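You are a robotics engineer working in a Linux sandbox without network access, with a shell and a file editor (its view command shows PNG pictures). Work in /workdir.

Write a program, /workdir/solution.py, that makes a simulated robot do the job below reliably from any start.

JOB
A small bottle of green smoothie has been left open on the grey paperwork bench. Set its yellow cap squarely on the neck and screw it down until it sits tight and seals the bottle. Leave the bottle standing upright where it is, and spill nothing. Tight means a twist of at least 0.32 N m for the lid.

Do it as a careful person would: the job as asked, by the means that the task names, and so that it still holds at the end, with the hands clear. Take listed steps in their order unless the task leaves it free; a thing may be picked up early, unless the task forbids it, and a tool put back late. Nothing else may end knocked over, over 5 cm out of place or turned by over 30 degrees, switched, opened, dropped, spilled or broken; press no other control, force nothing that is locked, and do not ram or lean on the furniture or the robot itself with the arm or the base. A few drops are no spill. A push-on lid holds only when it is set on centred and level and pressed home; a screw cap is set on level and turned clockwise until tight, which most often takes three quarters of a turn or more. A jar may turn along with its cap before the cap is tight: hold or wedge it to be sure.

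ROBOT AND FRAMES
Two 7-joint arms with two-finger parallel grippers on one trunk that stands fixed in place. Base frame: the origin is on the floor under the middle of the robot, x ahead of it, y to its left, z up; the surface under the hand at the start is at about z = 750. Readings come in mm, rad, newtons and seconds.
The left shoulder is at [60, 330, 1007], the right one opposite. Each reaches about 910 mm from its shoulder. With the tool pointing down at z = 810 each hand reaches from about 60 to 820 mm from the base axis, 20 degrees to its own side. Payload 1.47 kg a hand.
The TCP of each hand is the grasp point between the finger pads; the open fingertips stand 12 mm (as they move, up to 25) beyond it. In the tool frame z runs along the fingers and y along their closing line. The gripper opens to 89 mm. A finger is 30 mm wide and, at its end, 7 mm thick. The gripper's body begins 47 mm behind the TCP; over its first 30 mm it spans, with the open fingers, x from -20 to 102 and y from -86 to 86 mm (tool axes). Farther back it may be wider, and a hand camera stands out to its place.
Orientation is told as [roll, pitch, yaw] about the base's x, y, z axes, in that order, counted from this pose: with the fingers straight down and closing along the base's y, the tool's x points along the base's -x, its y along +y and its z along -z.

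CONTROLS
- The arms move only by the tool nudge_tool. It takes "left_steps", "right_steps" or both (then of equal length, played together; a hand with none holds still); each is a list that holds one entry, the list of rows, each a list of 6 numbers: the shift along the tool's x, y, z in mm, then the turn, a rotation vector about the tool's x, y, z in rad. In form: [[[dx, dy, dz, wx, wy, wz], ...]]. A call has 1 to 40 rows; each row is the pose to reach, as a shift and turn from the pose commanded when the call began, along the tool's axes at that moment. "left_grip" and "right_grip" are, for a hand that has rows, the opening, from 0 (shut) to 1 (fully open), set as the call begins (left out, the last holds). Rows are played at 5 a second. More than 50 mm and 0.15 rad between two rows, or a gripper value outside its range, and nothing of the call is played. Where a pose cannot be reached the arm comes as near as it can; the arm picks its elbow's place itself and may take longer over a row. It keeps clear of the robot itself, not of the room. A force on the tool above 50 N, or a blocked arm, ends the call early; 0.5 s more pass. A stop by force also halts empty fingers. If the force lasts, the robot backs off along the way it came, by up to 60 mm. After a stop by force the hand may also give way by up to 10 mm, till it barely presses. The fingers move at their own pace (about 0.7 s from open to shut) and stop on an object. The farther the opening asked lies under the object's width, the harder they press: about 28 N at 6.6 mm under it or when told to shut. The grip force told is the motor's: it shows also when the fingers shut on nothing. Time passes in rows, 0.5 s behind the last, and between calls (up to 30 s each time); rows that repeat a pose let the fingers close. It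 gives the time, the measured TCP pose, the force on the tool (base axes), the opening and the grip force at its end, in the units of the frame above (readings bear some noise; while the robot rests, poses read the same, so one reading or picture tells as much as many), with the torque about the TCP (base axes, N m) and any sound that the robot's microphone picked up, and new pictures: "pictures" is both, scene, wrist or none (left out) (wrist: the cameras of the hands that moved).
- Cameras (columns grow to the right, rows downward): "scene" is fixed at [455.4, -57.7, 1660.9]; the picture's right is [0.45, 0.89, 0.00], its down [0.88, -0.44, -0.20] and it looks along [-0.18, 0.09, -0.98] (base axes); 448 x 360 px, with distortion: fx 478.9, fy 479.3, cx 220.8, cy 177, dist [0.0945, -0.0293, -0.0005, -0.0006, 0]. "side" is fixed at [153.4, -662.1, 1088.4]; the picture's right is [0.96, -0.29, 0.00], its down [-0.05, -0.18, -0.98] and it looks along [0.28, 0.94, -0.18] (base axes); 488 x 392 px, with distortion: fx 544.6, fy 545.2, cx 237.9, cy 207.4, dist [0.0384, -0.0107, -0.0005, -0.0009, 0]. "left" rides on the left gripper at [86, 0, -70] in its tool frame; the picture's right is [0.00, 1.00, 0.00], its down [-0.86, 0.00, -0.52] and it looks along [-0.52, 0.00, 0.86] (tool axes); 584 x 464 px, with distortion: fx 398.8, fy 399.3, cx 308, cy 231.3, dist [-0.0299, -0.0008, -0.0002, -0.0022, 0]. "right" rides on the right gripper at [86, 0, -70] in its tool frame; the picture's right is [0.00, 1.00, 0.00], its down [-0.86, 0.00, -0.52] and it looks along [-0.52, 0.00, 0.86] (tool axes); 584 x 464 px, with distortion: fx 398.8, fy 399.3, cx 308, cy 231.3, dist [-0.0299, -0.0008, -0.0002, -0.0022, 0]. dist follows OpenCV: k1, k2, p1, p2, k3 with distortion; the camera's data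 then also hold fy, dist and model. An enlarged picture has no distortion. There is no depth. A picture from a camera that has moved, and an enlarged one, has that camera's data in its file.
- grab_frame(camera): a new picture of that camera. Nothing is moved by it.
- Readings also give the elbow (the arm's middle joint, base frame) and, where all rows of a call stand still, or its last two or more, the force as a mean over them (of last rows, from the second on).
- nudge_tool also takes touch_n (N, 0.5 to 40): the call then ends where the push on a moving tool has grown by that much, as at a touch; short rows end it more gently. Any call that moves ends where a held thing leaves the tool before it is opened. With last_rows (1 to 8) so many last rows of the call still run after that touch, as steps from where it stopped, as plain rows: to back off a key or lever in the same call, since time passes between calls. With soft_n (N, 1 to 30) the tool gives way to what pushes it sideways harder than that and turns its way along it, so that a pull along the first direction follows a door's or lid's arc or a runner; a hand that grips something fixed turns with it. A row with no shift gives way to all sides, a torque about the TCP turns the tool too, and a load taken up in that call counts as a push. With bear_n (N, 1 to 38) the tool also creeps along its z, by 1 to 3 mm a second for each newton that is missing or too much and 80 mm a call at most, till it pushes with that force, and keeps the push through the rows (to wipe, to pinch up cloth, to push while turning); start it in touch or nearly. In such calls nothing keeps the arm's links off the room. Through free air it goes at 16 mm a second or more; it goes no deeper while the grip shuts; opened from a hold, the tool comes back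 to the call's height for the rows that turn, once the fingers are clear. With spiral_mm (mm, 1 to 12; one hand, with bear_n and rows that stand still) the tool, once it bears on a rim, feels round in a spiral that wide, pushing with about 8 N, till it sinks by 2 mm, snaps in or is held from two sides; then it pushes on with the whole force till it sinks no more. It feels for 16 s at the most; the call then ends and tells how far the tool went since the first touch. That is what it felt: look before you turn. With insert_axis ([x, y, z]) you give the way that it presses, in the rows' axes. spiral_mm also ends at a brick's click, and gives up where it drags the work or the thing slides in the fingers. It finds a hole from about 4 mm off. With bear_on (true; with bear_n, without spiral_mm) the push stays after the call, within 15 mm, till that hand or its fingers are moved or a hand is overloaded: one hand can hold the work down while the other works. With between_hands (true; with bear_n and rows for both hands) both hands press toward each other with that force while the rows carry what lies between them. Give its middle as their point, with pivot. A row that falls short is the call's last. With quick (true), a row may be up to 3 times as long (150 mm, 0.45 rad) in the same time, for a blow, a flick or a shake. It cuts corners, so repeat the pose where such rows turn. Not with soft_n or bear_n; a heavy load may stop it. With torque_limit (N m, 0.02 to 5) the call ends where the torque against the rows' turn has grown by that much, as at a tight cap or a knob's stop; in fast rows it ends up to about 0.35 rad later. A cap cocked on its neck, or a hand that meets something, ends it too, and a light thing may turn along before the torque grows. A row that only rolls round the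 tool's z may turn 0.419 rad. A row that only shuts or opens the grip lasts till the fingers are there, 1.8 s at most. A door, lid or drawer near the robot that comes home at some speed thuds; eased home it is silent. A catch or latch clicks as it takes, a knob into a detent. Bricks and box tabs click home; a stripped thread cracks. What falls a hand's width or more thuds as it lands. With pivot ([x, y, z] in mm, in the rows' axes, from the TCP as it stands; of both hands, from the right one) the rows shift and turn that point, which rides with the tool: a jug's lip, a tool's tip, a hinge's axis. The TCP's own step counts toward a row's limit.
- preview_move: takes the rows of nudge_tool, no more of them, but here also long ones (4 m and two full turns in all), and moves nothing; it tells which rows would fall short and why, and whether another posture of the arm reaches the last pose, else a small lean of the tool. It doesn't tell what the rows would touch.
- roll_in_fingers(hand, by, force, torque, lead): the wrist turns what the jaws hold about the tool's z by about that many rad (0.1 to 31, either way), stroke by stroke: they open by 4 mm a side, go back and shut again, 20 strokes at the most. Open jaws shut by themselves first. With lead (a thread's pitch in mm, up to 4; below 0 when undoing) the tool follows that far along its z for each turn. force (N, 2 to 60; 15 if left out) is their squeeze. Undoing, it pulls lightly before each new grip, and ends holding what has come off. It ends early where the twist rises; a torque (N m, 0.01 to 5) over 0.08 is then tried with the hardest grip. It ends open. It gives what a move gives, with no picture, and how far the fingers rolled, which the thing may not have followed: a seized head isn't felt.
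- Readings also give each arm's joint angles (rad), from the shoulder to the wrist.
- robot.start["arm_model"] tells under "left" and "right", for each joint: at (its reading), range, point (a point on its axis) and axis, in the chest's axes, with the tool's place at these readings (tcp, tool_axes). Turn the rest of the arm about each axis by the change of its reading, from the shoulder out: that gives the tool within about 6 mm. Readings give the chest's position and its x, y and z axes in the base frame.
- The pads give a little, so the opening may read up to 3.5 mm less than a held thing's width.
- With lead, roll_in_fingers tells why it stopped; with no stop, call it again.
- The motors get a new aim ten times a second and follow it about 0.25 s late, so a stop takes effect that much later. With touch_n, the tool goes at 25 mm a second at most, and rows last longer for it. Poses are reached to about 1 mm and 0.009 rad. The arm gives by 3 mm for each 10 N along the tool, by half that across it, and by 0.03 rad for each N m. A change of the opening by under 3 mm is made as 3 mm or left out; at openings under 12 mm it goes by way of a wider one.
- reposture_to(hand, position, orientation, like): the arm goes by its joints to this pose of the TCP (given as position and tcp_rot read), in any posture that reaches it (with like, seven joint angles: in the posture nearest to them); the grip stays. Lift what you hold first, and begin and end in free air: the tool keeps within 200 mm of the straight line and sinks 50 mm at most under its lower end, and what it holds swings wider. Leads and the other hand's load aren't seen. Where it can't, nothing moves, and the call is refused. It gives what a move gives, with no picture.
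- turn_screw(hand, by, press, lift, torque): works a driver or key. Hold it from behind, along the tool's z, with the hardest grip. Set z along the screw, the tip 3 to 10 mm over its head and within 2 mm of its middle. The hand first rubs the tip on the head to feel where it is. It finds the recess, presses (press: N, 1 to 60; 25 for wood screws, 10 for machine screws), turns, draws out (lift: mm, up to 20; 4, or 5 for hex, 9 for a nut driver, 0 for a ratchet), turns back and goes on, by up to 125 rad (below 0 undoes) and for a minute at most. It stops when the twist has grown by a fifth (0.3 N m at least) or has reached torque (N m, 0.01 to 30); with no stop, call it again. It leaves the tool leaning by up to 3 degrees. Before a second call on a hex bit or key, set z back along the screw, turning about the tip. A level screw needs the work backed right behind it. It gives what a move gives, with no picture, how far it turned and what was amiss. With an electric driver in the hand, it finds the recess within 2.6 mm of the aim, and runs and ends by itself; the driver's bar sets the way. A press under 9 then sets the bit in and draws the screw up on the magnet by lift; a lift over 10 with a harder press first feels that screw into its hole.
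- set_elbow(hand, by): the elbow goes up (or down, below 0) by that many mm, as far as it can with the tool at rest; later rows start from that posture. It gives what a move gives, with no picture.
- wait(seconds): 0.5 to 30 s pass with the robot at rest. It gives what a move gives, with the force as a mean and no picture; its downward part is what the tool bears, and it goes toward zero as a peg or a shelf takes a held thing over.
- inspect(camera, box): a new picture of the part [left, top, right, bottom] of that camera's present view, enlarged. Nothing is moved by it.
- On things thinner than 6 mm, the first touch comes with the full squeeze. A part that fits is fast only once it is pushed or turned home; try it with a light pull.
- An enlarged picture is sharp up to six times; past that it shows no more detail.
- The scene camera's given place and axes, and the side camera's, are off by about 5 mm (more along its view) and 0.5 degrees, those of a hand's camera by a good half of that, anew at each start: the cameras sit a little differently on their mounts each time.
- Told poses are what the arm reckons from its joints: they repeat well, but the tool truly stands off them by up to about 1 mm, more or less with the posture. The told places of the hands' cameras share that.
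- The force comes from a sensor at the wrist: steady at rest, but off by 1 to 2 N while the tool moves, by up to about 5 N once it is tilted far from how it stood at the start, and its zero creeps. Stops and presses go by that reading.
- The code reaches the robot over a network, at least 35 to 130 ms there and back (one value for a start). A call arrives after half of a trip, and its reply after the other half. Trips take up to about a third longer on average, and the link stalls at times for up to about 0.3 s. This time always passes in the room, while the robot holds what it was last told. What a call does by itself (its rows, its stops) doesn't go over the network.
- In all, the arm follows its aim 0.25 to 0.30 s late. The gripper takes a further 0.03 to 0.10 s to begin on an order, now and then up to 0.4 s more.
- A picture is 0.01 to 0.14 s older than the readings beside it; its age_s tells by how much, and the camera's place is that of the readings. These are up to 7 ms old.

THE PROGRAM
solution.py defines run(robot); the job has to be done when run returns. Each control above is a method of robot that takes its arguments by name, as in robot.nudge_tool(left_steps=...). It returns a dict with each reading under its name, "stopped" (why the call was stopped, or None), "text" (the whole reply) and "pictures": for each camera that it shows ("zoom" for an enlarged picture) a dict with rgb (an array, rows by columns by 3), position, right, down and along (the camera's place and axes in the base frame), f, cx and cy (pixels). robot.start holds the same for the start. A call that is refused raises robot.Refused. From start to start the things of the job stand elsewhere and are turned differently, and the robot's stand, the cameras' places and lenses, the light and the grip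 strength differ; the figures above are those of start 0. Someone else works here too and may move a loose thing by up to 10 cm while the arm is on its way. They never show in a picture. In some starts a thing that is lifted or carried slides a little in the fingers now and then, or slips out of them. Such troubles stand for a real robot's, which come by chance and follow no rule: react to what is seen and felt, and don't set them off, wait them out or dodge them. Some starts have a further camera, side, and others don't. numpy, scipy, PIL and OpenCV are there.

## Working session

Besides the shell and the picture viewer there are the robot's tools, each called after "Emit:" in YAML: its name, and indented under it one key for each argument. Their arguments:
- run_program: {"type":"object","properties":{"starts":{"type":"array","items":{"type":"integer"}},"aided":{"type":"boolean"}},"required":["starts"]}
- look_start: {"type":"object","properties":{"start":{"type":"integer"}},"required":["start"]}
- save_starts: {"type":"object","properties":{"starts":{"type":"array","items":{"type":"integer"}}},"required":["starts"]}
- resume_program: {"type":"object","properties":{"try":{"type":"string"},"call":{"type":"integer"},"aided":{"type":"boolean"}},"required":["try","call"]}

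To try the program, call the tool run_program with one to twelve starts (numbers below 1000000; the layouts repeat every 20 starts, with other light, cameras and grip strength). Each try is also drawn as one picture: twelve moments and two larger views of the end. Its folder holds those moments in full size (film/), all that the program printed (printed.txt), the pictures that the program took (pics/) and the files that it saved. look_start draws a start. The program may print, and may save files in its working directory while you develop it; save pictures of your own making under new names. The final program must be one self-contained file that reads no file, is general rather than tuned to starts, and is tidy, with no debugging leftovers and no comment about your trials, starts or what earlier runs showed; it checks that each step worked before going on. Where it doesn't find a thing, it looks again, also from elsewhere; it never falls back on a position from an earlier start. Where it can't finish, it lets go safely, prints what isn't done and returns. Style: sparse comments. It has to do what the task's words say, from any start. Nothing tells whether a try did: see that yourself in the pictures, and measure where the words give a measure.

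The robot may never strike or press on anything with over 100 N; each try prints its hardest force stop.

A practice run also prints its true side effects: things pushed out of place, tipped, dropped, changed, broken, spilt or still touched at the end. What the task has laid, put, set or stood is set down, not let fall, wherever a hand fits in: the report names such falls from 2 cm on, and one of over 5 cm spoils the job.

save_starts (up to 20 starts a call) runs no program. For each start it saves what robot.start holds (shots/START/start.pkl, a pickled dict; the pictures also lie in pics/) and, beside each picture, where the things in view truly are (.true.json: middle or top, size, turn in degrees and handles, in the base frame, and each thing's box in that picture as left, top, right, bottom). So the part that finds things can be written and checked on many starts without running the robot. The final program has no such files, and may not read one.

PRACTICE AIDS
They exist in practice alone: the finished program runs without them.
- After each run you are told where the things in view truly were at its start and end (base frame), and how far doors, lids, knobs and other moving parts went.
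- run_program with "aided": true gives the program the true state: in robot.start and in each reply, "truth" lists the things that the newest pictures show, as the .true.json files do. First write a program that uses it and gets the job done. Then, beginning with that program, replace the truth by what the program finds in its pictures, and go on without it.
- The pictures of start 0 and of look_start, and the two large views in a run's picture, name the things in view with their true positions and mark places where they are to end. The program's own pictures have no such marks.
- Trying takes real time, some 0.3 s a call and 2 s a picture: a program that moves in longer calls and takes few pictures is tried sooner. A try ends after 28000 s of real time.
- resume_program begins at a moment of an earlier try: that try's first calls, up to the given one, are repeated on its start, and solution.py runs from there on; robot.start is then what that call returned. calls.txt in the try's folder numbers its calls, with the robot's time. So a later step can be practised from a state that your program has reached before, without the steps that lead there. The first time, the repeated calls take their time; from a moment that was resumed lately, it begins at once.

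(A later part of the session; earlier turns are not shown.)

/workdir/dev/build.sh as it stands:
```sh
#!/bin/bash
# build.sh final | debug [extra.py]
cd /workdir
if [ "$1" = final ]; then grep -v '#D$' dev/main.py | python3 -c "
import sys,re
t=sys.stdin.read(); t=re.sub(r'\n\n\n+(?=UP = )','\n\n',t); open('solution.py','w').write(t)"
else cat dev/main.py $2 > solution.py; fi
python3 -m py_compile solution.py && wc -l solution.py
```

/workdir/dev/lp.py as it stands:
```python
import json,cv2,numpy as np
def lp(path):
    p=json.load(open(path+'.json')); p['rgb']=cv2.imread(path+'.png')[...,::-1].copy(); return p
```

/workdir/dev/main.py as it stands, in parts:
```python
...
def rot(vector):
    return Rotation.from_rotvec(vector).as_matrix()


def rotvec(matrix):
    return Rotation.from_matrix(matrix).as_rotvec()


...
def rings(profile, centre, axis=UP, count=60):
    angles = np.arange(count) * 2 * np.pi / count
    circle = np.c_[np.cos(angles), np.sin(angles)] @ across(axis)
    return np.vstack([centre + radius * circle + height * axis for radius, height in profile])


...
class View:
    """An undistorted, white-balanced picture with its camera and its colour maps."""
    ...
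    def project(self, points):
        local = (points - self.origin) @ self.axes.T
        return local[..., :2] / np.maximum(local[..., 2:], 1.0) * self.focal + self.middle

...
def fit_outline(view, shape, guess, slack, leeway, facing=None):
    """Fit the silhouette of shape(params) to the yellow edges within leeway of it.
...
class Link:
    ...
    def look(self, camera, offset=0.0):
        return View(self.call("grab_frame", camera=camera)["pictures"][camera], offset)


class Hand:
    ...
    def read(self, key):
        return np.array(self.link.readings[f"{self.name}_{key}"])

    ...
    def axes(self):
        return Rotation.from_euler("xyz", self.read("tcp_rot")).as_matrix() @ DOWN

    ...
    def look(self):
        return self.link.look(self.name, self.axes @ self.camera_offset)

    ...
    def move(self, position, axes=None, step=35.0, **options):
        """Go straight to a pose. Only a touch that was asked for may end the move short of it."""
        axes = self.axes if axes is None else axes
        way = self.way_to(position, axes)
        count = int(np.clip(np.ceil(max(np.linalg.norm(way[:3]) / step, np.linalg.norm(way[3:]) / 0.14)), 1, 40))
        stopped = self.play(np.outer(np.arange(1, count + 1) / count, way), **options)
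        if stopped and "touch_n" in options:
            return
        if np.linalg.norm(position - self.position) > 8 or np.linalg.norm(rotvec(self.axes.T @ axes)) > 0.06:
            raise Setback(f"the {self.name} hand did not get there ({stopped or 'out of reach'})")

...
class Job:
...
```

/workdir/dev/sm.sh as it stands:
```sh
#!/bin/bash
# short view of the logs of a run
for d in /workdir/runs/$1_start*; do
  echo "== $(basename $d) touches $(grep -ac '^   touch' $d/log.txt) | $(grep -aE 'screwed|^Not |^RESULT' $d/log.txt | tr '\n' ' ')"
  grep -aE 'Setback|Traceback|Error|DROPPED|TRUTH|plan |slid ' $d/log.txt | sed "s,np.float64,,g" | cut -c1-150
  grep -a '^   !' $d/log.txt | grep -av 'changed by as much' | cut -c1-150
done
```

```bash
cd /workdir; dev/sm.sh 019 | uniq -c
```

```text
      1 == 019_start13 touches 0 | RESULT hopeless the cap is not to be seen 
      1    plan spin 0.0 lean 0.00 room 22 gap 171
      1 DROPPED 13 180 50 [249.8  85.6 959.5]
      1 TRUTH {'smooth': ([299.0, 85.0, 824.0], 0)} 43
      1 Setback: the cap slipped out of the fingers.
      6 Setback: the right hand did not get there (out of reach).
      1    ! 38 nudge_tool None ['heard: thud, thud']
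      1 == 019_start16 touches 0 | RESULT hopeless there were too many setbacks 
      1    plan spin 0.0 lean 0.00 room 22 gap 220
      1 DROPPED 16 90 55 [384.3 238.9 959.6]
      1 TRUTH {'smooth': ([386.0, 184.0, 824.0], 0), 'lid': ([376.0, 220.0, 770.0], 90)} 43
      1 Setback: the cap slipped out of the fingers.
      1 Setback: the right hand did not get there (out of reach).
      1    plan None of 0 gap 37
      1    slid [  0 -45   0] [0.2 0.9 0.4]
      1    plan spin 0.9 lean 0.00 room 14 gap 82
      1 Setback: the cap slipped out of the fingers.
      1    plan spin 0.0 lean 0.35 room 8 gap 49
      1 Setback: the right hand did not get there (out of reach).
      1    plan spin 0.0 lean 0.35 room 8 gap 48
      1 Setback: the right hand did not get there (out of reach).
      1    plan spin 0.1 lean 0.35 room 7 gap 48
      1 Setback: the right hand did not get there (out of reach).
      1    plan spin -0.1 lean 0.35 room 8 gap 49
      1 Setback: the right hand did not get there (out of reach).
      1    plan spin 0.1 lean 0.35 room 9 gap 50
      1 Setback: the right hand did not get there (out of reach).
      1    plan spin 0.0 lean 0.35 room 9 gap 50
      1 Setback: the right hand did not get there (out of reach).
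      1    plan spin 0.0 lean 0.35 room 10 gap 50
      1 Setback: the right hand did not get there (out of reach).
      1    plan spin 0.0 lean 0.35 room 10 gap 50
      1 Setback: the right hand did not get there (out of reach).
      1    ! 38 nudge_tool None ['heard: thud']
      1    ! 153 nudge_tool stopped in row 5 (right hand): the held thing left the tool; the commanded  ['heard: thud']
      1 == 019_start5 touches 0 | RESULT hopeless there were too many setbacks 
      1    plan spin 0.0 lean 0.00 room 22 gap 93
      1 DROPPED 5 40 45 [528.4  10.6 958.9]
      1 TRUTH {'smooth': ([493.0, -17.0, 824.0], 0), 'lid': ([545.0, -60.0, 757.0], 180)} 43
      1 Setback: the cap slipped out of the fingers.
      1    plan spin -0.8 lean 0.35 room 15 gap 68
      1    plan spin -1.0 lean 0.00 room 8 gap 68
      2 Setback: the right hand did not get there (out of reach).
      1    plan spin 3.1 lean 0.35 room 9 gap 70
      1    plan spin 3.1 lean 0.00 room 9 gap 70
      2 Setback: the right hand did not get there (out of reach).
      1    plan spin 3.1 lean 0.35 room 15 gap 68
      1    plan spin 3.0 lean 0.00 room 7 gap 68
      2 Setback: the right hand did not get there (out of reach).
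      1    plan spin 3.1 lean 0.35 room 15 gap 70
      1    plan spin 3.0 lean 0.00 room 9 gap 70
      2 Setback: the right hand did not get there (out of reach).
      1    plan spin 3.1 lean 0.35 room 14 gap 68
      1    plan spin 3.0 lean 0.00 room 7 gap 68
      2 Setback: the right hand did not get there (out of reach).
      1    plan spin 3.1 lean 0.35 room 14 gap 69
      1    plan spin 3.0 lean 0.00 room 8 gap 69
      2 Setback: the right hand did not get there (out of reach).
      1    plan spin 3.1 lean 0.35 room 13 gap 67
      1    plan spin 3.0 lean 0.00 room 6 gap 67
      2 Setback: the right hand did not get there (out of reach).
      1    plan None of 2 gap 69
      1    plan None of 3 gap 69
      1    slid [ 0 45  0] [ 1.1 -0.6  0.1]
      1    plan spin -0.3 lean 0.00 room 11 gap 100
      1    plan spin 0.0 lean 0.00 room 22 gap 254
      1 Setback: the right hand did not get there (stopped in row 6 (right hand): the held thing left the tool; the commanded pose is now the measured one).
      1    plan spin -0.8 lean 0.00 room 22 gap 130
      1 Setback: the right hand did not get there (stopped in row 6 (right hand): the held thing left the tool; the commanded pose is now the measured one).
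      1    ! 461 nudge_tool stopped in row 6 (right hand): the held thing left the tool; the commanded  ['heard: thud']
      1    ! 513 nudge_tool stopped in row 6 (right hand): the held thing left the tool; the commanded  []
```

```bash
cd /workdir; grep -av '^   ! .*changed by' runs/019_start5/log.txt | sed -n '/DROPPED/,$p' | grep -av collar | cut -c1-120 | sed -n '4,24p'; echo ...; grep -av '^   ! .*changed by' runs/019_start5/log.txt | grep -av collar | tail -42 | cut -c1-120; ls runs/019_start5 runs/019_start5/film | head -30
```

```text
      loose [547.15 -61.72 760.01] [-0. -0.  1.] 0.98 1
   plan spin -0.8 lean 0.35 room 15 gap 68
   plan spin -1.0 lean 0.00 room 8 gap 68
      take 170 [544.56 -60.78 758.59] [-0. -0.  1.] 0.96
      take 70 [545.02 -61.16 758.84] [-0. -0.  1.] 0.83
Setback: the right hand did not get there (out of reach).
Setback: the right hand did not get there (out of reach).
   bottle [499.27 -16.5  796.  ] ['0.55']
   held 52.8 27.3 [1.  0.3 0. ]
      loose [548.18 -64.35 754.07] [ 0.43 -0.6  -0.67] 0.94 7
   plan spin 3.1 lean 0.35 room 9 gap 70
   plan spin 3.1 lean 0.00 room 9 gap 70
      take 170 [545.05 -61.46 756.17] [-0.09  0.04 -0.99] 0.96
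      take 70 [545.18 -61.09 756.05] [-0.09  0.04 -0.99] 0.99
Setback: the right hand did not get there (out of reach).
Setback: the right hand did not get there (out of reach).
   bottle [495.84 -20.11 796.  ] ['0.48']
   held 52.4 27.0 [0.7 0.3 0.2]
      loose [546.18 -64.2  755.64] [-0.43  0.03  0.9 ] 0.91 7
   plan spin 3.1 lean 0.35 room 15 gap 68
   plan spin 3.0 lean 0.00 room 7 gap 68
...
      take 20 [ 492.07 -224.94  757.44] [ 0. -0. -1.] 0.97
      way up: fits 0.74 0.97 contrast 0.48
   gripped [ 491.7 -219.1  781.6] 39.6 27.5 [ 0.1  0.6 -0.1]
      held [10.    0.   21.59] [0.57 0.   0.82] seen [10.    0.   21.59] 0.74
      held [10.    0.   21.59] [0.57 0.   0.82] seen [ 9.87 -0.   21.54] 0.76
      take 50 [ 487.91 -225.71  770.24] [-0.  1. -0.] 1.00
      take 20 [ 488.54 -226.    770.34] [-0.  1. -0.] 1.00
   gripped [ 488.1 -214.3  786.9] 40.4 27.3 [ 0.1  0.6 -0.4]
      held [-0.09  0.   20.28] [ 0.82  0.   -0.57] seen [-0.27  0.   20.49] 0.81
      held [-0.09  0.   20.28] [ 0.82  0.   -0.57] seen [ 0.18  0.   19.67] 0.86
      loose [ 496.09 -227.33  758.08] [0. 0. 1.] 1.00 1
   plan spin 0.0 lean 0.00 room 22 gap 254
      take 170 [ 495.9  -225.97  758.41] [-0.  0.  1.] 1.00
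      take 70 [ 496.25 -225.42  758.55] [-0.  0.  1.] 1.00
      take 20 [ 496.25 -225.16  758.12] [-0.  0.  1.] 1.00
      way up: fits 1.00 0.68 contrast -0.22
   gripped [ 495.9 -224.9  778.2] 40.4 28.1 [-0.2 -0.1 -0.2]
      held [-0.31  0.   20.07] [ 0. -0. -1.] seen [-1.24  0.   20.83] 0.80
   ! 461 nudge_tool stopped in row 6 (right hand): the held thing left the tool; the commanded  ['heard: thud']
Setback: the right hand did not get there (stopped in row 6 (right hand): the held thing left the tool; the commanded po
      loose [ 503.89 -102.2   758.32] [0. 0. 1.] 1.00 1
   plan spin -0.8 lean 0.00 room 22 gap 130
      take 170 [ 504.78 -101.56  759.74] [0. 0. 1.] 1.00
      take 70 [ 504.7  -101.17  760.19] [0. 0. 1.] 0.87
      take 20 [ 504.53 -101.39  758.74] [ 0. -0.  1.] 0.72
      way up: fits 0.72 1.00 contrast 0.37
   gripped [504.3 -99.8 777.7] 39.6 27.7 [-0.1  0.1  0. ]
      held [-0.24 -0.   20.  ] [-0. -0.  1.] seen [-0.24  0.   20.76] 0.72
      held [-0.24 -0.   20.  ] [-0. -0.  1.] seen [-0.08  0.   20.81] 0.72
      held [-0.24 -0.   20.  ] [-0. -0.  1.] seen [ 0.11  0.   20.46] 0.72
      take 50 [ 491.48 -223.53  757.35] [ 0. -0. -1.] 1.00
      take 20 [ 491.73 -222.95  757.39] [ 0. -0. -1.] 0.98
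      way up: fits 0.76 0.98 contrast 0.48
   gripped [ 492.3 -216.4  781.8] 39.6 27.9 [ 0.   0.4 -0.2]
      held [ 8.46 -0.   23.5 ] [0.57 0.   0.82] seen [ 8.92  0.   22.47] 0.74
      held [ 8.46 -0.   23.5 ] [0.57 0.   0.82] seen [ 9.53  0.   22.82] 0.77
      take 50 [ 489.42 -223.92  770.21] [-0.  1.  0.] 1.00
      take 20 [ 489.42 -223.82  770.51] [-0.  1.  0.] 1.00
   gripped [ 490.2 -212.6  787.5] 40.4 27.9 [ 0.3  0.8 -0.1]
   ! 513 nudge_tool stopped in row 6 (right hand): the held thing left the tool; the commanded  []
Setback: the right hand did not get there (stopped in row 6 (right hand): the held thing left the tool; the commanded po
RESULT hopeless there were too many setbacks
runs/019_start5:
calls.txt
film
film.png
log.txt
pics
printed.txt
solution.py

runs/019_start5/film:
00_0s.png
01_44s.png
02_70s.png
03_116s.png
04_149s.png
05_207s.png
06_252s.png
07_333s.png
08_362s.png
09_420s.png
10_494s.png
11_560s.png
```

```bash
cd /workdir; grep -av '^   ! .*changed by' runs/019_start16/log.txt | sed -n '/slid /,$p' | grep -av collar | cut -c1-120 | sed -n '1,24p'
```

```text
   slid [  0 -45   0] [0.2 0.9 0.4]
      loose [377.03 219.   769.13] [ 0.44 -0.83  0.36] 1.00 7
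   plan spin 0.9 lean 0.00 room 14 gap 82
      take 170 [376.69 218.74 770.08] [ 0.45 -0.66  0.61] 1.00
      take 70 [376.48 218.76 769.61] [ 0.28 -0.37  0.88] 0.61
      take 20 [375.59 220.43 775.22] [ 0.2  -0.19  0.96] 0.67
      way up: fits 0.59 0.62 contrast -0.01
   gripped [375.4 220.7 795.7] 40.8 25.7 [0.  0.3 0.2]
   ! 153 nudge_tool stopped in row 5 (right hand): the held thing left the tool; the commanded  ['heard: thud']
Setback: the cap slipped out of the fingers.
   bottle [373.74 134.35 796.  ] ['0.51', '0.51']
   held 54.0 25.6 [-0.3  0.4  0.7]
      loose [380.68 186.65 761.07] [-0.  0.  1.] 1.00 1
   plan spin 0.0 lean 0.35 room 8 gap 49
Setback: the right hand did not get there (out of reach).
   bottle [373.48 133.93 796.  ] ['0.49']
   held 54.0 25.1 [-0.1  0.8  0.5]
      loose [381.01 185.81 758.99] [-0.  0.  1.] 0.99 1
   plan spin 0.0 lean 0.35 room 8 gap 48
Setback: the right hand did not get there (out of reach).
   bottle [371.33 133.3  796.  ] ['0.46']
   held 54.0 25.6 [0.  0.8 0.6]
      loose [380.71 185.4  758.8 ] [-0.  0.  1.] 0.97 1
   plan spin 0.1 lean 0.35 room 7 gap 48
```

```bash
cd /workdir; python3 - <<'EOF'
p='dev/main.py'
t=open(p).read()
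a='''        if np.linalg.norm(position - self.position) > 8 or np.linalg.norm(rotvec(self.axes.T @ axes)) > 0.06:
'''
assert a in t
t=t.replace(a,a+'''            print("   SHORT", self.link.calls, position, self.position, self.read("joint angles"), [l[:200] for l in self.link.readings["text"].split("\\n") if "short" in l or "row" in l])  #D
''')
open(p,'w').write(t)
EOF
ls runs/019_start5/pics | grep png | sed -n 18,34p | tr '\n' ' '; echo; sed -n 44,66p runs/019_start5/calls.txt | tr '\n' ';'; echo; ls runs/019_start16/pics | grep png | tr '\n' ' ' | cut -c400-1200; echo; sed -n 150,192p runs/019_start16/calls.txt | tr '\n' ';'
cat > dev/x5.py <<'EOF'


def run(robot):
    print(robot.start["text"][:1100])
EOF
dev/build.sh debug dev/x5.py
```

```text
048_scene.png 049_left.png 050_right.png 055_right.png 058_right.png 070_right.png 072_right.png 077_scene.png 078_scene.png 083_right.png 085_left.png 087_left.png 090_left.png 092_left.png 094_left.png 099_left.png 102_right.png 
44 45.5 s nudge_tool;45 47.2 s nudge_tool;46 48.2 s nudge_tool;47 49.2 s nudge_tool;48 49.4 s grab_frame;49 50.7 s nudge_tool;50 50.8 s grab_frame;51 52.3 s nudge_tool;52 52.5 s preview_move;53 54.1 s nudge_tool;54 56.0 s nudge_tool;55 57.6 s nudge_tool;56 60.9 s nudge_tool;57 61.0 s preview_move;58 62.3 s nudge_tool;59 63.4 s nudge_tool;60 63.5 s grab_frame;61 65.1 s nudge_tool;62 65.2 s grab_frame;63 66.5 s nudge_tool;64 67.8 s nudge_tool;65 69.4 s nudge_tool;66 69.5 s grab_frame;
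_left.png 088_left.png 091_left.png 093_left.png 098_left.png 102_right.png 105_right.png 106_scene.png 114_right.png 115_scene.png 118_right.png 122_right.png 124_right.png 128_right.png 131_right.png 134_right.png 137_scene.png 139_left.png 141_left.png 143_left.png 145_left.png 148_left.png 152_left.png 157_right.png 164_right.png 170_right.png 172_right.png 174_right.png 184_scene.png 186_left.png 188_left.png 190_left.png 192_left.png 194_left.png 199_left.png 201_right.png 208_right.png 216_scene.png 218_left.png 220_left.png 222_left.png 224_left.png 226_left.png 231_left.png 233_right.png 240_right.png 248_scene.png 250_left.png 252_left.png 254_left.png 256_left.png 258_left.png 262_left.png 265_right.png 271_right.png 281_scene.png 283_left.png 285_left.png 287_left.png 289_left.p

150 182.8 s grab_frame;151 184.7 s nudge_tool;152 186.1 s nudge_tool;153 187.8 s nudge_tool;154 188.8 s nudge_tool;155 191.7 s nudge_tool;156 192.8 s nudge_tool;157 194.7 s nudge_tool;158 195.5 s nudge_tool;159 195.6 s grab_frame;160 197.7 s nudge_tool;161 197.7 s grab_frame;162 199.5 s nudge_tool;163 199.6 s grab_frame;164 200.9 s nudge_tool;165 201.0 s grab_frame;166 202.2 s nudge_tool;167 202.4 s grab_frame;168 204.1 s nudge_tool;169 204.2 s grab_frame;170 205.2 s nudge_tool;171 206.8 s nudge_tool;172 208.3 s nudge_tool;173 208.4 s grab_frame;174 210.8 s nudge_tool;175 210.9 s grab_frame;176 212.7 s nudge_tool;177 214.5 s nudge_tool;178 216.1 s nudge_tool;179 218.4 s nudge_tool;180 219.6 s nudge_tool;181 219.7 s grab_frame;182 221.0 s nudge_tool;183 221.1 s preview_move;184 222.5 s nudge_tool;185 223.7 s nudge_tool;186 224.9 s nudge_tool;187 225.8 s nudge_tool;188 229.0 s nudge_tool;189 229.1 s grab_frame;190 231.2 s nudge_tool;191 231.3 s grab_frame;192 233.8 s nudge_tool;969 solution.py
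```

Emit:
resume_program:
  try: "019_start5"
  call: 63
  aided: true

```text
start 5: the program ran to its end; ended at 67 s after 0 calls; force stops 0; side effects: smoothie bottle is still touched; picture: runs/020_start5/film.png
truly, at the start (base frame, mm): smoothie bottle middle [493.0, -16.0, 824.0], turned 124.0 degrees; lid middle [490.0, -110.0, 757.0], turned 180.0 degrees
truly, at the end (base frame, mm): smoothie bottle middle [495.0, -18.0, 824.0], turned 124.0 degrees; lid middle [545.0, -60.0, 757.0], turned -172.0 degrees; set of contract pages middle [675.0, 10.0, 752.0], turned -92.0 degrees; set of order forms middle [675.0, -160.0, 752.0], turned -88.0 degrees; printing calculator total key middle [805.0, -40.0, 785.0], slid to -0.0 (shut 0.0, open 2.0); printing calculator zero key middle [805.0, -15.0, 785.0], slid to -0.0 (shut 0.0, open 2.0); printing calculator power switch middle [809.0, -137.0, 787.0], turned to -12.0 degrees (shut -12.0, open 12.0); training certificate middle [675.0, 180.0, 750.0], its own corners [[574.0, 259.0, 751.0], [567.0, 111.0, 750.0], [776.0, 101.0, 750.0], [784.0, 248.0, 750.0]], 100% lying open; printing calculator three key middle [830.0, -65.0, 785.0], slid to -0.0 (shut 0.0, open 2.0); printing calculator two key middle [830.0, -40.0, 785.0], slid to -0.0 (shut 0.0, open 2.0); printing calculator plus key middle [830.0, -90.0, 785.0], slid to -0.0 (shut 0.0, open 2.0); printing calculator one key middle [830.0, -15.0, 785.0], slid to -0.0 (shut 0.0, open 2.0); set of invoices middle [675.0, -330.0, 756.0], turned -90.0 degrees; set of invoices middle [675.0, -330.0, 752.0], turned -92.0 degrees; printing calculator six key middle [855.0, -65.0, 785.0], slid to -0.0 (shut 0.0, open 2.0); printing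 calculator five key middle [855.0, -40.0, 785.0], slid to -0.0 (shut 0.0, open 2.0)
truly, parts that move: printing calculator zero key slides from 0 (shut) to 2 (open) mm: -0 at the start, -0 to -0 on the way, -0 at the end; label printer print key slides from 0 (shut) to 2 (open) mm: -0 at the start, -0 to -0 on the way, -0 at the end; printing calculator total key slides from 0 (shut) to 2 (open) mm: -0 at the start, -0 to -0 on the way, -0 at the end; printing calculator one key slides from 0 (shut) to 2 (open) mm: -0 at the start, -0 to -0 on the way, -0 at the end; printing calculator two key slides from 0 (shut) to 2 (open) mm: -0 at the start, -0 to -0 on the way, -0 at the end; printing calculator four key slides from 0 (shut) to 2 (open) mm: -0 at the start, -0 to -0 on the way, -0 at the end; printing calculator three key slides from 0 (shut) to 2 (open) mm: -0 at the start, -0 to -0 on the way, -0 at the end; printing calculator five key slides from 0 (shut) to 2 (open) mm: -0 at the start, -0 to -0 on the way, -0 at the end
clock: 66.5
left_position: [419.1, 519.6, 1019.2]
left_tcp_rot: [0.026, 1.532, 1.337]
left_contact_force: [0.4, 0.2, 0.0]
left_wrist_torque: [0.01, -0.04, -0.04]
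left_width: 88.8
left_gripper_force: 0.1
left_joint angles: [-0.625, 0.798, -0.363, 1.272, 0.866, 2.574, -2.625]
left_elbow: [247.0, 487.9, 1176.1]
right_position: [549.0, -59.4, 813.3]
right_tcp_rot: [-0.018, -0.024, 2.424]
right_contact_force: [-1.1, -0.4, 23.9]
right_wrist_torque: [0.73, 0.96, 0.1]
right_width: 56.0
right_gripper_force: 0.0
right_joint angles: [1.285, 0.726, -0.935, 1.817, 0.74, 0.977, 0.744]
right_elbow: [161.9, -133.1, 1204.8]
right joints allow a turn about the tool's z of: [2.443, -4.887]
chest position: [-0.4, 0.1, 1007.2]
chest axes: [[1.0, 0.0, 0.0004], [0.0, 1.0, 0.0], [-0.0004, 0.0, 1.0]]
```

Emit:
resume_program:
  try: "019_start16"
  call: 184
  aided: true

```text
start 16: the program ran to its end; ended at 223 s after 0 calls; force stops 0; side effects: none; picture: runs/021_start16/film.png
truly, at the start (base frame, mm): smoothie bottle middle [386.0, 184.0, 824.0], turned 46.0 degrees; lid middle [490.0, -10.0, 757.0], turned 180.0 degrees; set of order forms middle [675.0, -60.0, 752.0], turned -88.0 degrees; training certificate middle [675.0, 445.0, 750.0], its own corners [[569.0, 516.0, 750.0], [572.0, 368.0, 750.0], [782.0, 373.0, 750.0], [778.0, 521.0, 751.0]], 100% lying open; training certificate middle [675.0, 280.0, 750.0], its own corners [[574.0, 359.0, 751.0], [567.0, 211.0, 750.0], [776.0, 201.0, 750.0], [784.0, 348.0, 750.0]], 100% lying open
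truly, at the end (base frame, mm): smoothie bottle middle [382.0, 138.0, 824.0], turned 45.0 degrees; lid middle [381.0, 187.0, 757.0], turned 148.0 degrees; training certificate middle [675.0, 280.0, 750.0], its own corners [[574.0, 359.0, 751.0], [567.0, 211.0, 750.0], [776.0, 201.0, 750.0], [784.0, 348.0, 750.0]], 100% lying open; pencil middle [672.0, 590.0, 753.0], turned -179.0 degrees; training certificate middle [675.0, 445.0, 750.0], its own corners [[569.0, 516.0, 750.0], [572.0, 368.0, 750.0], [782.0, 373.0, 750.0], [778.0, 521.0, 751.0]], 100% lying open; set of contract pages middle [675.0, 110.0, 752.0], turned -92.0 degrees; pencil middle [672.0, 620.0, 753.0], turned 178.0 degrees; pencil middle [672.0, 650.0, 753.0], turned -176.0 degrees; stock card middle [670.0, 720.0, 750.0], turned 179.0 degrees
truly, parts that move: printing calculator zero key slides from 0 (shut) to 2 (open) mm: -0 at the start, -0 to -0 on the way, -0 at the end; printing calculator total key slides from 0 (shut) to 2 (open) mm: -0 at the start, -0 to -0 on the way, -0 at the end; printing calculator power switch turns from -12 (shut) to 12 (open) degrees: -12 at the start, -12 to -12 on the way, -12 at the end; printing calculator plus key slides from 0 (shut) to 2 (open) mm: -0 at the start, -0 to -0 on the way, -0 at the end; printing calculator three key slides from 0 (shut) to 2 (open) mm: -0 at the start, -0 to -0 on the way, -0 at the end; printing calculator two key slides from 0 (shut) to 2 (open) mm: -0 at the start, -0 to -0 on the way, -0 at the end; printing calculator one key slides from 0 (shut) to 2 (open) mm: -0 at the start, -0 to -0 on the way, -0 at the end; printing calculator times key slides from 0 (shut) to 2 (open) mm: -0 at the start, -0 to -0 on the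 way, -0 at the end
clock: 222.5
left_position: [420.9, 520.0, 1018.6]
left_tcp_rot: [-0.044, 1.538, 1.262]
left_contact_force: [-0.5, 0.3, 0.5]
left_wrist_torque: [0.07, -0.01, 0.09]
left_width: 88.8
left_gripper_force: 0.1
left_joint angles: [-0.899, 0.771, 0.065, 1.297, 0.744, 2.442, -2.464]
left_elbow: [213.0, 516.9, 1181.1]
right_position: [381.0, 225.5, 960.0]
right_tcp_rot: [0.002, -0.22, -1.576]
right_contact_force: [-0.1, 0.0, 0.0]
right_wrist_torque: [-0.01, -0.01, -0.01]
right_width: 56.0
right_gripper_force: 0.2
right_joint angles: [1.138, 1.045, -0.206, 0.447, 0.065, 1.847, -0.538]
right_elbow: [187.0, -81.1, 1110.1]
right hand out of reach, approached as far as the arm can: row 3 (row 3: the arm is stretched; short by 28.0 mm and 0.122 rad)
right joints allow a turn about the tool's z of: [3.665, -2.618]
chest position: [0.0, 0.1, 1006.9]
chest axes: [[1.0, 0.0, 0.0], [0.0, 1.0, 0.0], [0.0, 0.0, 1.0]]
```

```bash
cd /workdir; ls runs/020_start5/film; cat > dev/x5.py <<'EOF'


def run(robot):
    for cam in ("scene", "left", "side"):
        try:
            robot.grab_frame(camera=cam)
        except Exception as e: print(cam, e)
    j = Job(robot)
    v = j.link.look("left")
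    c = v.project(np.array([520., -40, 880]))
    print(c)
    robot.inspect(camera="left", box=[int(c[0])-70, int(c[1])-70, int(c[0])+70, int(c[1])+70])
EOF
dev/build.sh debug dev/x5.py; ls shots/*/pics/*side.png | wc -l; cat shots/0/pics/000_side.json | head -c 600
```

```text
00_0s.png
01_6s.png
02_12s.png
03_18s.png
04_24s.png
05_30s.png
06_42s.png
07_47s.png
08_52s.png
09_58s.png
10_63s.png
11_67s.png
977 solution.py
20
{"position": [153.4, -662.1, 1088.4], "right": [0.9572, -0.2894, 0.0], "down": [-0.0532, -0.1761, -0.9829], "along": [0.2845, 0.9409, -0.184], "f": 544.6, "cx": 237.9, "cy": 207.4, "fy": 545.2, "dist": [0.0384, -0.0107, -0.0005, -0.0009, 0], "model": "radial", "age_s": 0.086}
```

Emit:
resume_program:
  try: "019_start5"
  call: 63
  aided: true

```text
start 5: the program ran to its end; ended at 67 s after 5 calls; force stops 0; side effects: smoothie bottle is still touched; picture: runs/022_start5/film.png
truly, at the start (base frame, mm): smoothie bottle middle [493.0, -16.0, 824.0], turned 124.0 degrees; lid middle [490.0, -110.0, 757.0], turned 180.0 degrees
truly, at the end (base frame, mm): smoothie bottle middle [496.0, -18.0, 824.0], turned 124.0 degrees; lid middle [545.0, -60.0, 757.0], turned -172.0 degrees; set of contract pages middle [675.0, 10.0, 752.0], turned -92.0 degrees; set of order forms middle [675.0, -160.0, 752.0], turned -88.0 degrees; printing calculator zero key middle [805.0, -15.0, 785.0], slid to -0.0 (shut 0.0, open 2.0); printing calculator power switch middle [809.0, -137.0, 787.0], turned to -12.0 degrees (shut -12.0, open 12.0); training certificate middle [675.0, 180.0, 750.0], its own corners [[574.0, 259.0, 751.0], [567.0, 111.0, 750.0], [776.0, 101.0, 750.0], [784.0, 248.0, 750.0]], 100% lying open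; printing calculator two key middle [830.0, -40.0, 785.0], slid to -0.0 (shut 0.0, open 2.0); printing calculator one key middle [830.0, -15.0, 785.0], slid to -0.0 (shut 0.0, open 2.0); set of invoices middle [675.0, -330.0, 756.0], turned -90.0 degrees; set of invoices middle [675.0, -330.0, 752.0], turned -92.0 degrees; printing calculator six key middle [855.0, -65.0, 785.0], slid to -0.0 (shut 0.0, open 2.0); printing calculator five key middle [855.0, -40.0, 785.0], slid to -0.0 (shut 0.0, open 2.0); printing calculator four key middle [855.0, -15.0, 785.0], slid to -0.0 (shut 0.0, open 2.0); printing calculator nine key middle [880.0, -65.0, 785.0], slid to -0.0 (shut 0.0, open 2.0); printing calculator eight key middle [880.0, -40.0, 785.0], slid to -0.0 (shut 0.0, open 2.0)
truly, parts that move: printing calculator zero key slides from 0 (shut) to 2 (open) mm: -0 at the start, -0 to -0 on the way, -0 at the end; printing calculator power switch turns from -12 (shut) to 12 (open) degrees: -12 at the start, -12 to -12 on the way, -12 at the end; printing calculator two key slides from 0 (shut) to 2 (open) mm: -0 at the start, -0 to -0 on the way, -0 at the end; printing calculator one key slides from 0 (shut) to 2 (open) mm: -0 at the start, -0 to -0 on the way, -0 at the end; printing calculator six key slides from 0 (shut) to 2 (open) mm: -0 at the start, -0 to -0 on the way, -0 at the end; printing calculator five key slides from 0 (shut) to 2 (open) mm: -0 at the start, -0 to -0 on the way, -0 at the end; printing calculator four key slides from 0 (shut) to 2 (open) mm: -0 at the start, -0 to -0 on the way, -0 at the end; printing calculator nine key slides from 0 (shut) to 2 (open) mm: -0 at the start, -0 to -0 on the way, -0 at the end
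[150.64 147.28]
```

```bash
cd /workdir; ls runs/022_start5/pics | grep png; python3 - <<'EOF'
import cv2,glob,numpy as np
fs=sorted(glob.glob('/workdir/runs/022_start5/pics/*.png'))
z=[f for f in fs if 'zoom' in f][-1]; s=[f for f in fs if 'side' in f][-1]
a=cv2.imread(z); b=cv2.imread(s)
a=cv2.resize(a,(int(a.shape[1]*640/a.shape[0]),640)); b=cv2.resize(b,(int(b.shape[1]*640/b.shape[0]),640))
cv2.imwrite('/tmp/e.png',np.hstack([a,b]))
EOF
```

```text
077_scene.png
078_left.png
079_side.png
080_left.png
081_zoom.png
```

View /tmp/e.png

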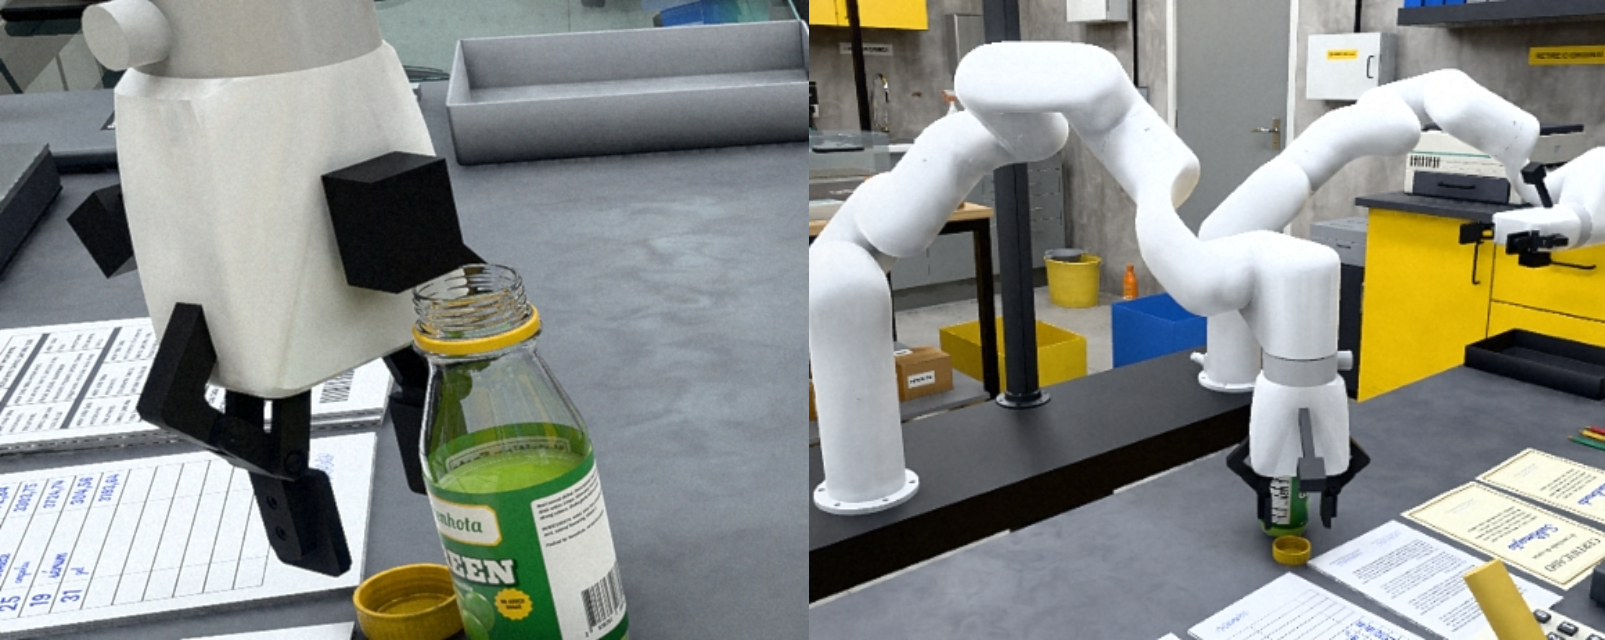

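```bash
cd /workdir; cat > dev/t7.py <<'EOF'
import sys; sys.path.insert(0,'dev')
from lp import lp
import numpy as np, cv2
import main as m
from scipy.spatial.transform import Rotation
p=lp('runs/022_start5/pics/081_zoom'); v=m.View(p); k=p['rgb'].shape[0]/640
P=np.array([549.0,-59.4,813.3]); A=Rotation.from_euler('xyz',[-0.018,-0.024,2.424]).as_matrix()@m.DOWN
o=(v.origin-P)@A
def ray(px): return (np.append((np.array(px)*k-v.middle)/v.focal,1)@v.axes)@A
for name,px in dict(inner_bl=(347,284),outer_bl=(389,293),outer_br=(462,268)).items():
    r=ray(px); print(name,o+r*(-85-o[2])/r[2], ' | at y=-18/18', o+r*(-18-o[1])/r[1], o+r*(18-o[1])/r[1])
for name,px in dict(inner_tl=(322,176),outer_tl=(369,184),outer_tr=(445,158)).items():
    r=ray(px); print(name, o+r*(-18-o[1])/r[1], o+r*(18-o[1])/r[1])
im=p['rgb'].copy()
boxes=list(m.HAND_BOXES)+[np.array([[-66,-20,-128],[0,20,-82.]])]
for lo,hi in boxes:
    c=np.array([[x,y,z] for x in (lo[0],hi[0]) for y in (lo[1],hi[1]) for z in (lo[2],hi[2])]); q=v.project(c@A.T+P).astype(int)
    for i in range(8):
        for b in (1,2,4):
            if not i&b: cv2.line(im,tuple(q[i]),tuple(q[i|b]),(255,0,0),1)
cv2.imwrite('/tmp/e.png',cv2.resize(im,(640,640))[...,::-1] if im.shape[0]==im.shape[1] else cv2.resize(im,None,fx=1/k,fy=1/k)[...,::-1])
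EOF
python3 dev/t7.py
```

```text
inner_bl [-30.5  -14.37 -85.  ]  | at y=-18/18 [-34.88 -18.   -86.73] [  8.62  18.   -69.6 ]
outer_bl [-50.05 -15.32 -85.  ]  | at y=-18/18 [-53.17 -18.   -86.28] [-11.33  18.   -69.12]
outer_br [-53.52  13.77 -85.  ]  | at y=-18/18 [-87.68 -18.   -99.12] [-48.97  18.   -83.12]
inner_tl [ -35.63  -18.   -121.75] [   7.8   18.  -107.8]
outer_tl [ -55.62  -18.   -121.5 ] [ -14.     18.   -107.52]
outer_tr [ -90.25  -18.   -133.18] [ -51.76   18.   -120.26]
```

View /tmp/e.png

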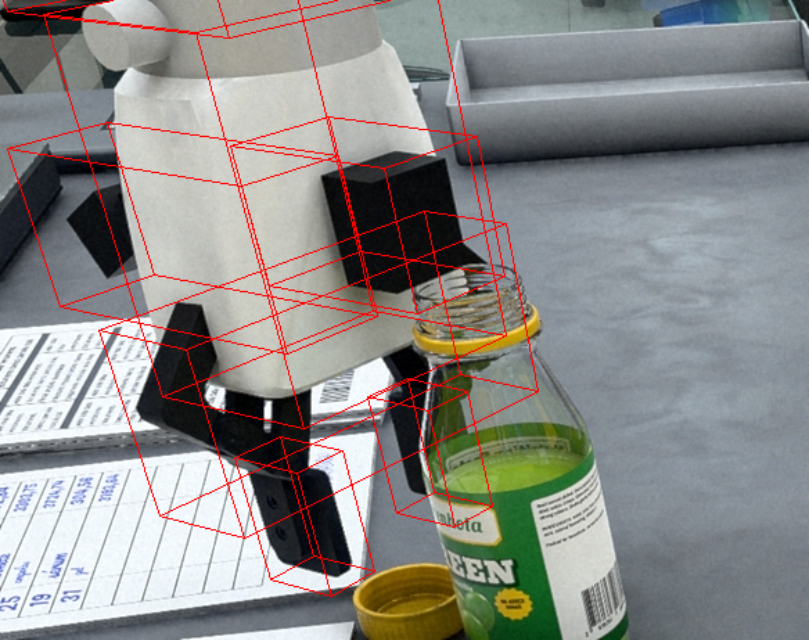

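```bash
cd /workdir; cat > dev/t8.py <<'EOF'
import sys; sys.path.insert(0,'dev')
from lp import lp
import numpy as np, cv2
import main as m
tiles=[]
for n in (164,170,172,174):
    p=lp(f'runs/019_start16/pics/{n}_right'); v=m.View(p)
    c=v.project(np.array([376,220,770.])).astype(int); r=int(1.6*v.focal[0]*21/np.linalg.norm(v.origin-[376,220,770]))+8
    im=cv2.getRectSubPix(np.uint8(np.clip(v.rgb,0,255)),(2*r,2*r),(float(c[0]),float(c[1])))
    tiles.append(cv2.resize(im,(300,300),interpolation=cv2.INTER_CUBIC))
    print(n, v.origin)
    for a in np.arange(6)*np.pi/6:
        ax=m.rot(m.UP*a)[0]
        prm,sh=m.fit_outline(v,lambda p:m.rings(m.CAP_PROFILE,p[:3],m.rot(m.UP*p[3])@ax),np.r_[376,220,770.,0],np.array([20,20,20,.3]),6)
        if sh>0.7: print('   ',prm[:3],m.rot(m.UP*prm[3])@ax,'%.2f'%sh)
cv2.imwrite('/tmp/e.png',np.hstack(tiles)[...,::-1])
EOF
python3 dev/t8.py
```

```text
164 [ 289.6  232.3 1061.2]
    [377.22 222.55 772.71] [ 0.55 -0.84  0.  ] 1.00
    [377.23 222.55 772.71] [ 0.55 -0.84  0.  ] 1.00
    [377.23 222.55 772.69] [ 0.55 -0.84  0.  ] 1.00
    [377.22 222.55 772.71] [ 0.55 -0.84  0.  ] 1.00
170 [ 335.   295.9 1030.1]
    [378.62 220.67 772.65] [ 0.55 -0.84  0.  ] 1.00
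    [378.62 220.68 772.72] [ 0.55 -0.84  0.  ] 1.00
    [378.62 220.68 772.72] [ 0.55 -0.84  0.  ] 1.00
    [378.62 220.68 772.72] [ 0.55 -0.84  0.  ] 1.00
172 [336.1 294.7 930. ]
    [378.39 220.72 772.39] [ 0.55 -0.84  0.  ] 1.00
    [378.39 220.72 772.4 ] [ 0.55 -0.84  0.  ] 1.00
    [378.39 220.72 772.4 ] [ 0.55 -0.84  0.  ] 1.00
    [378.4  220.72 772.39] [ 0.55 -0.84  0.  ] 1.00
    [378.39 220.72 772.4 ] [ 0.55 -0.84  0.  ] 1.00
174 [336.5 295.9 878.8]
    [378.79 220.56 772.37] [ 0.54 -0.84  0.  ] 1.00
    [378.79 220.56 772.37] [ 0.54 -0.84  0.  ] 1.00
    [378.79 220.56 772.37] [ 0.54 -0.84  0.  ] 1.00
    [378.79 220.56 772.37] [ 0.54 -0.84  0.  ] 1.00
```

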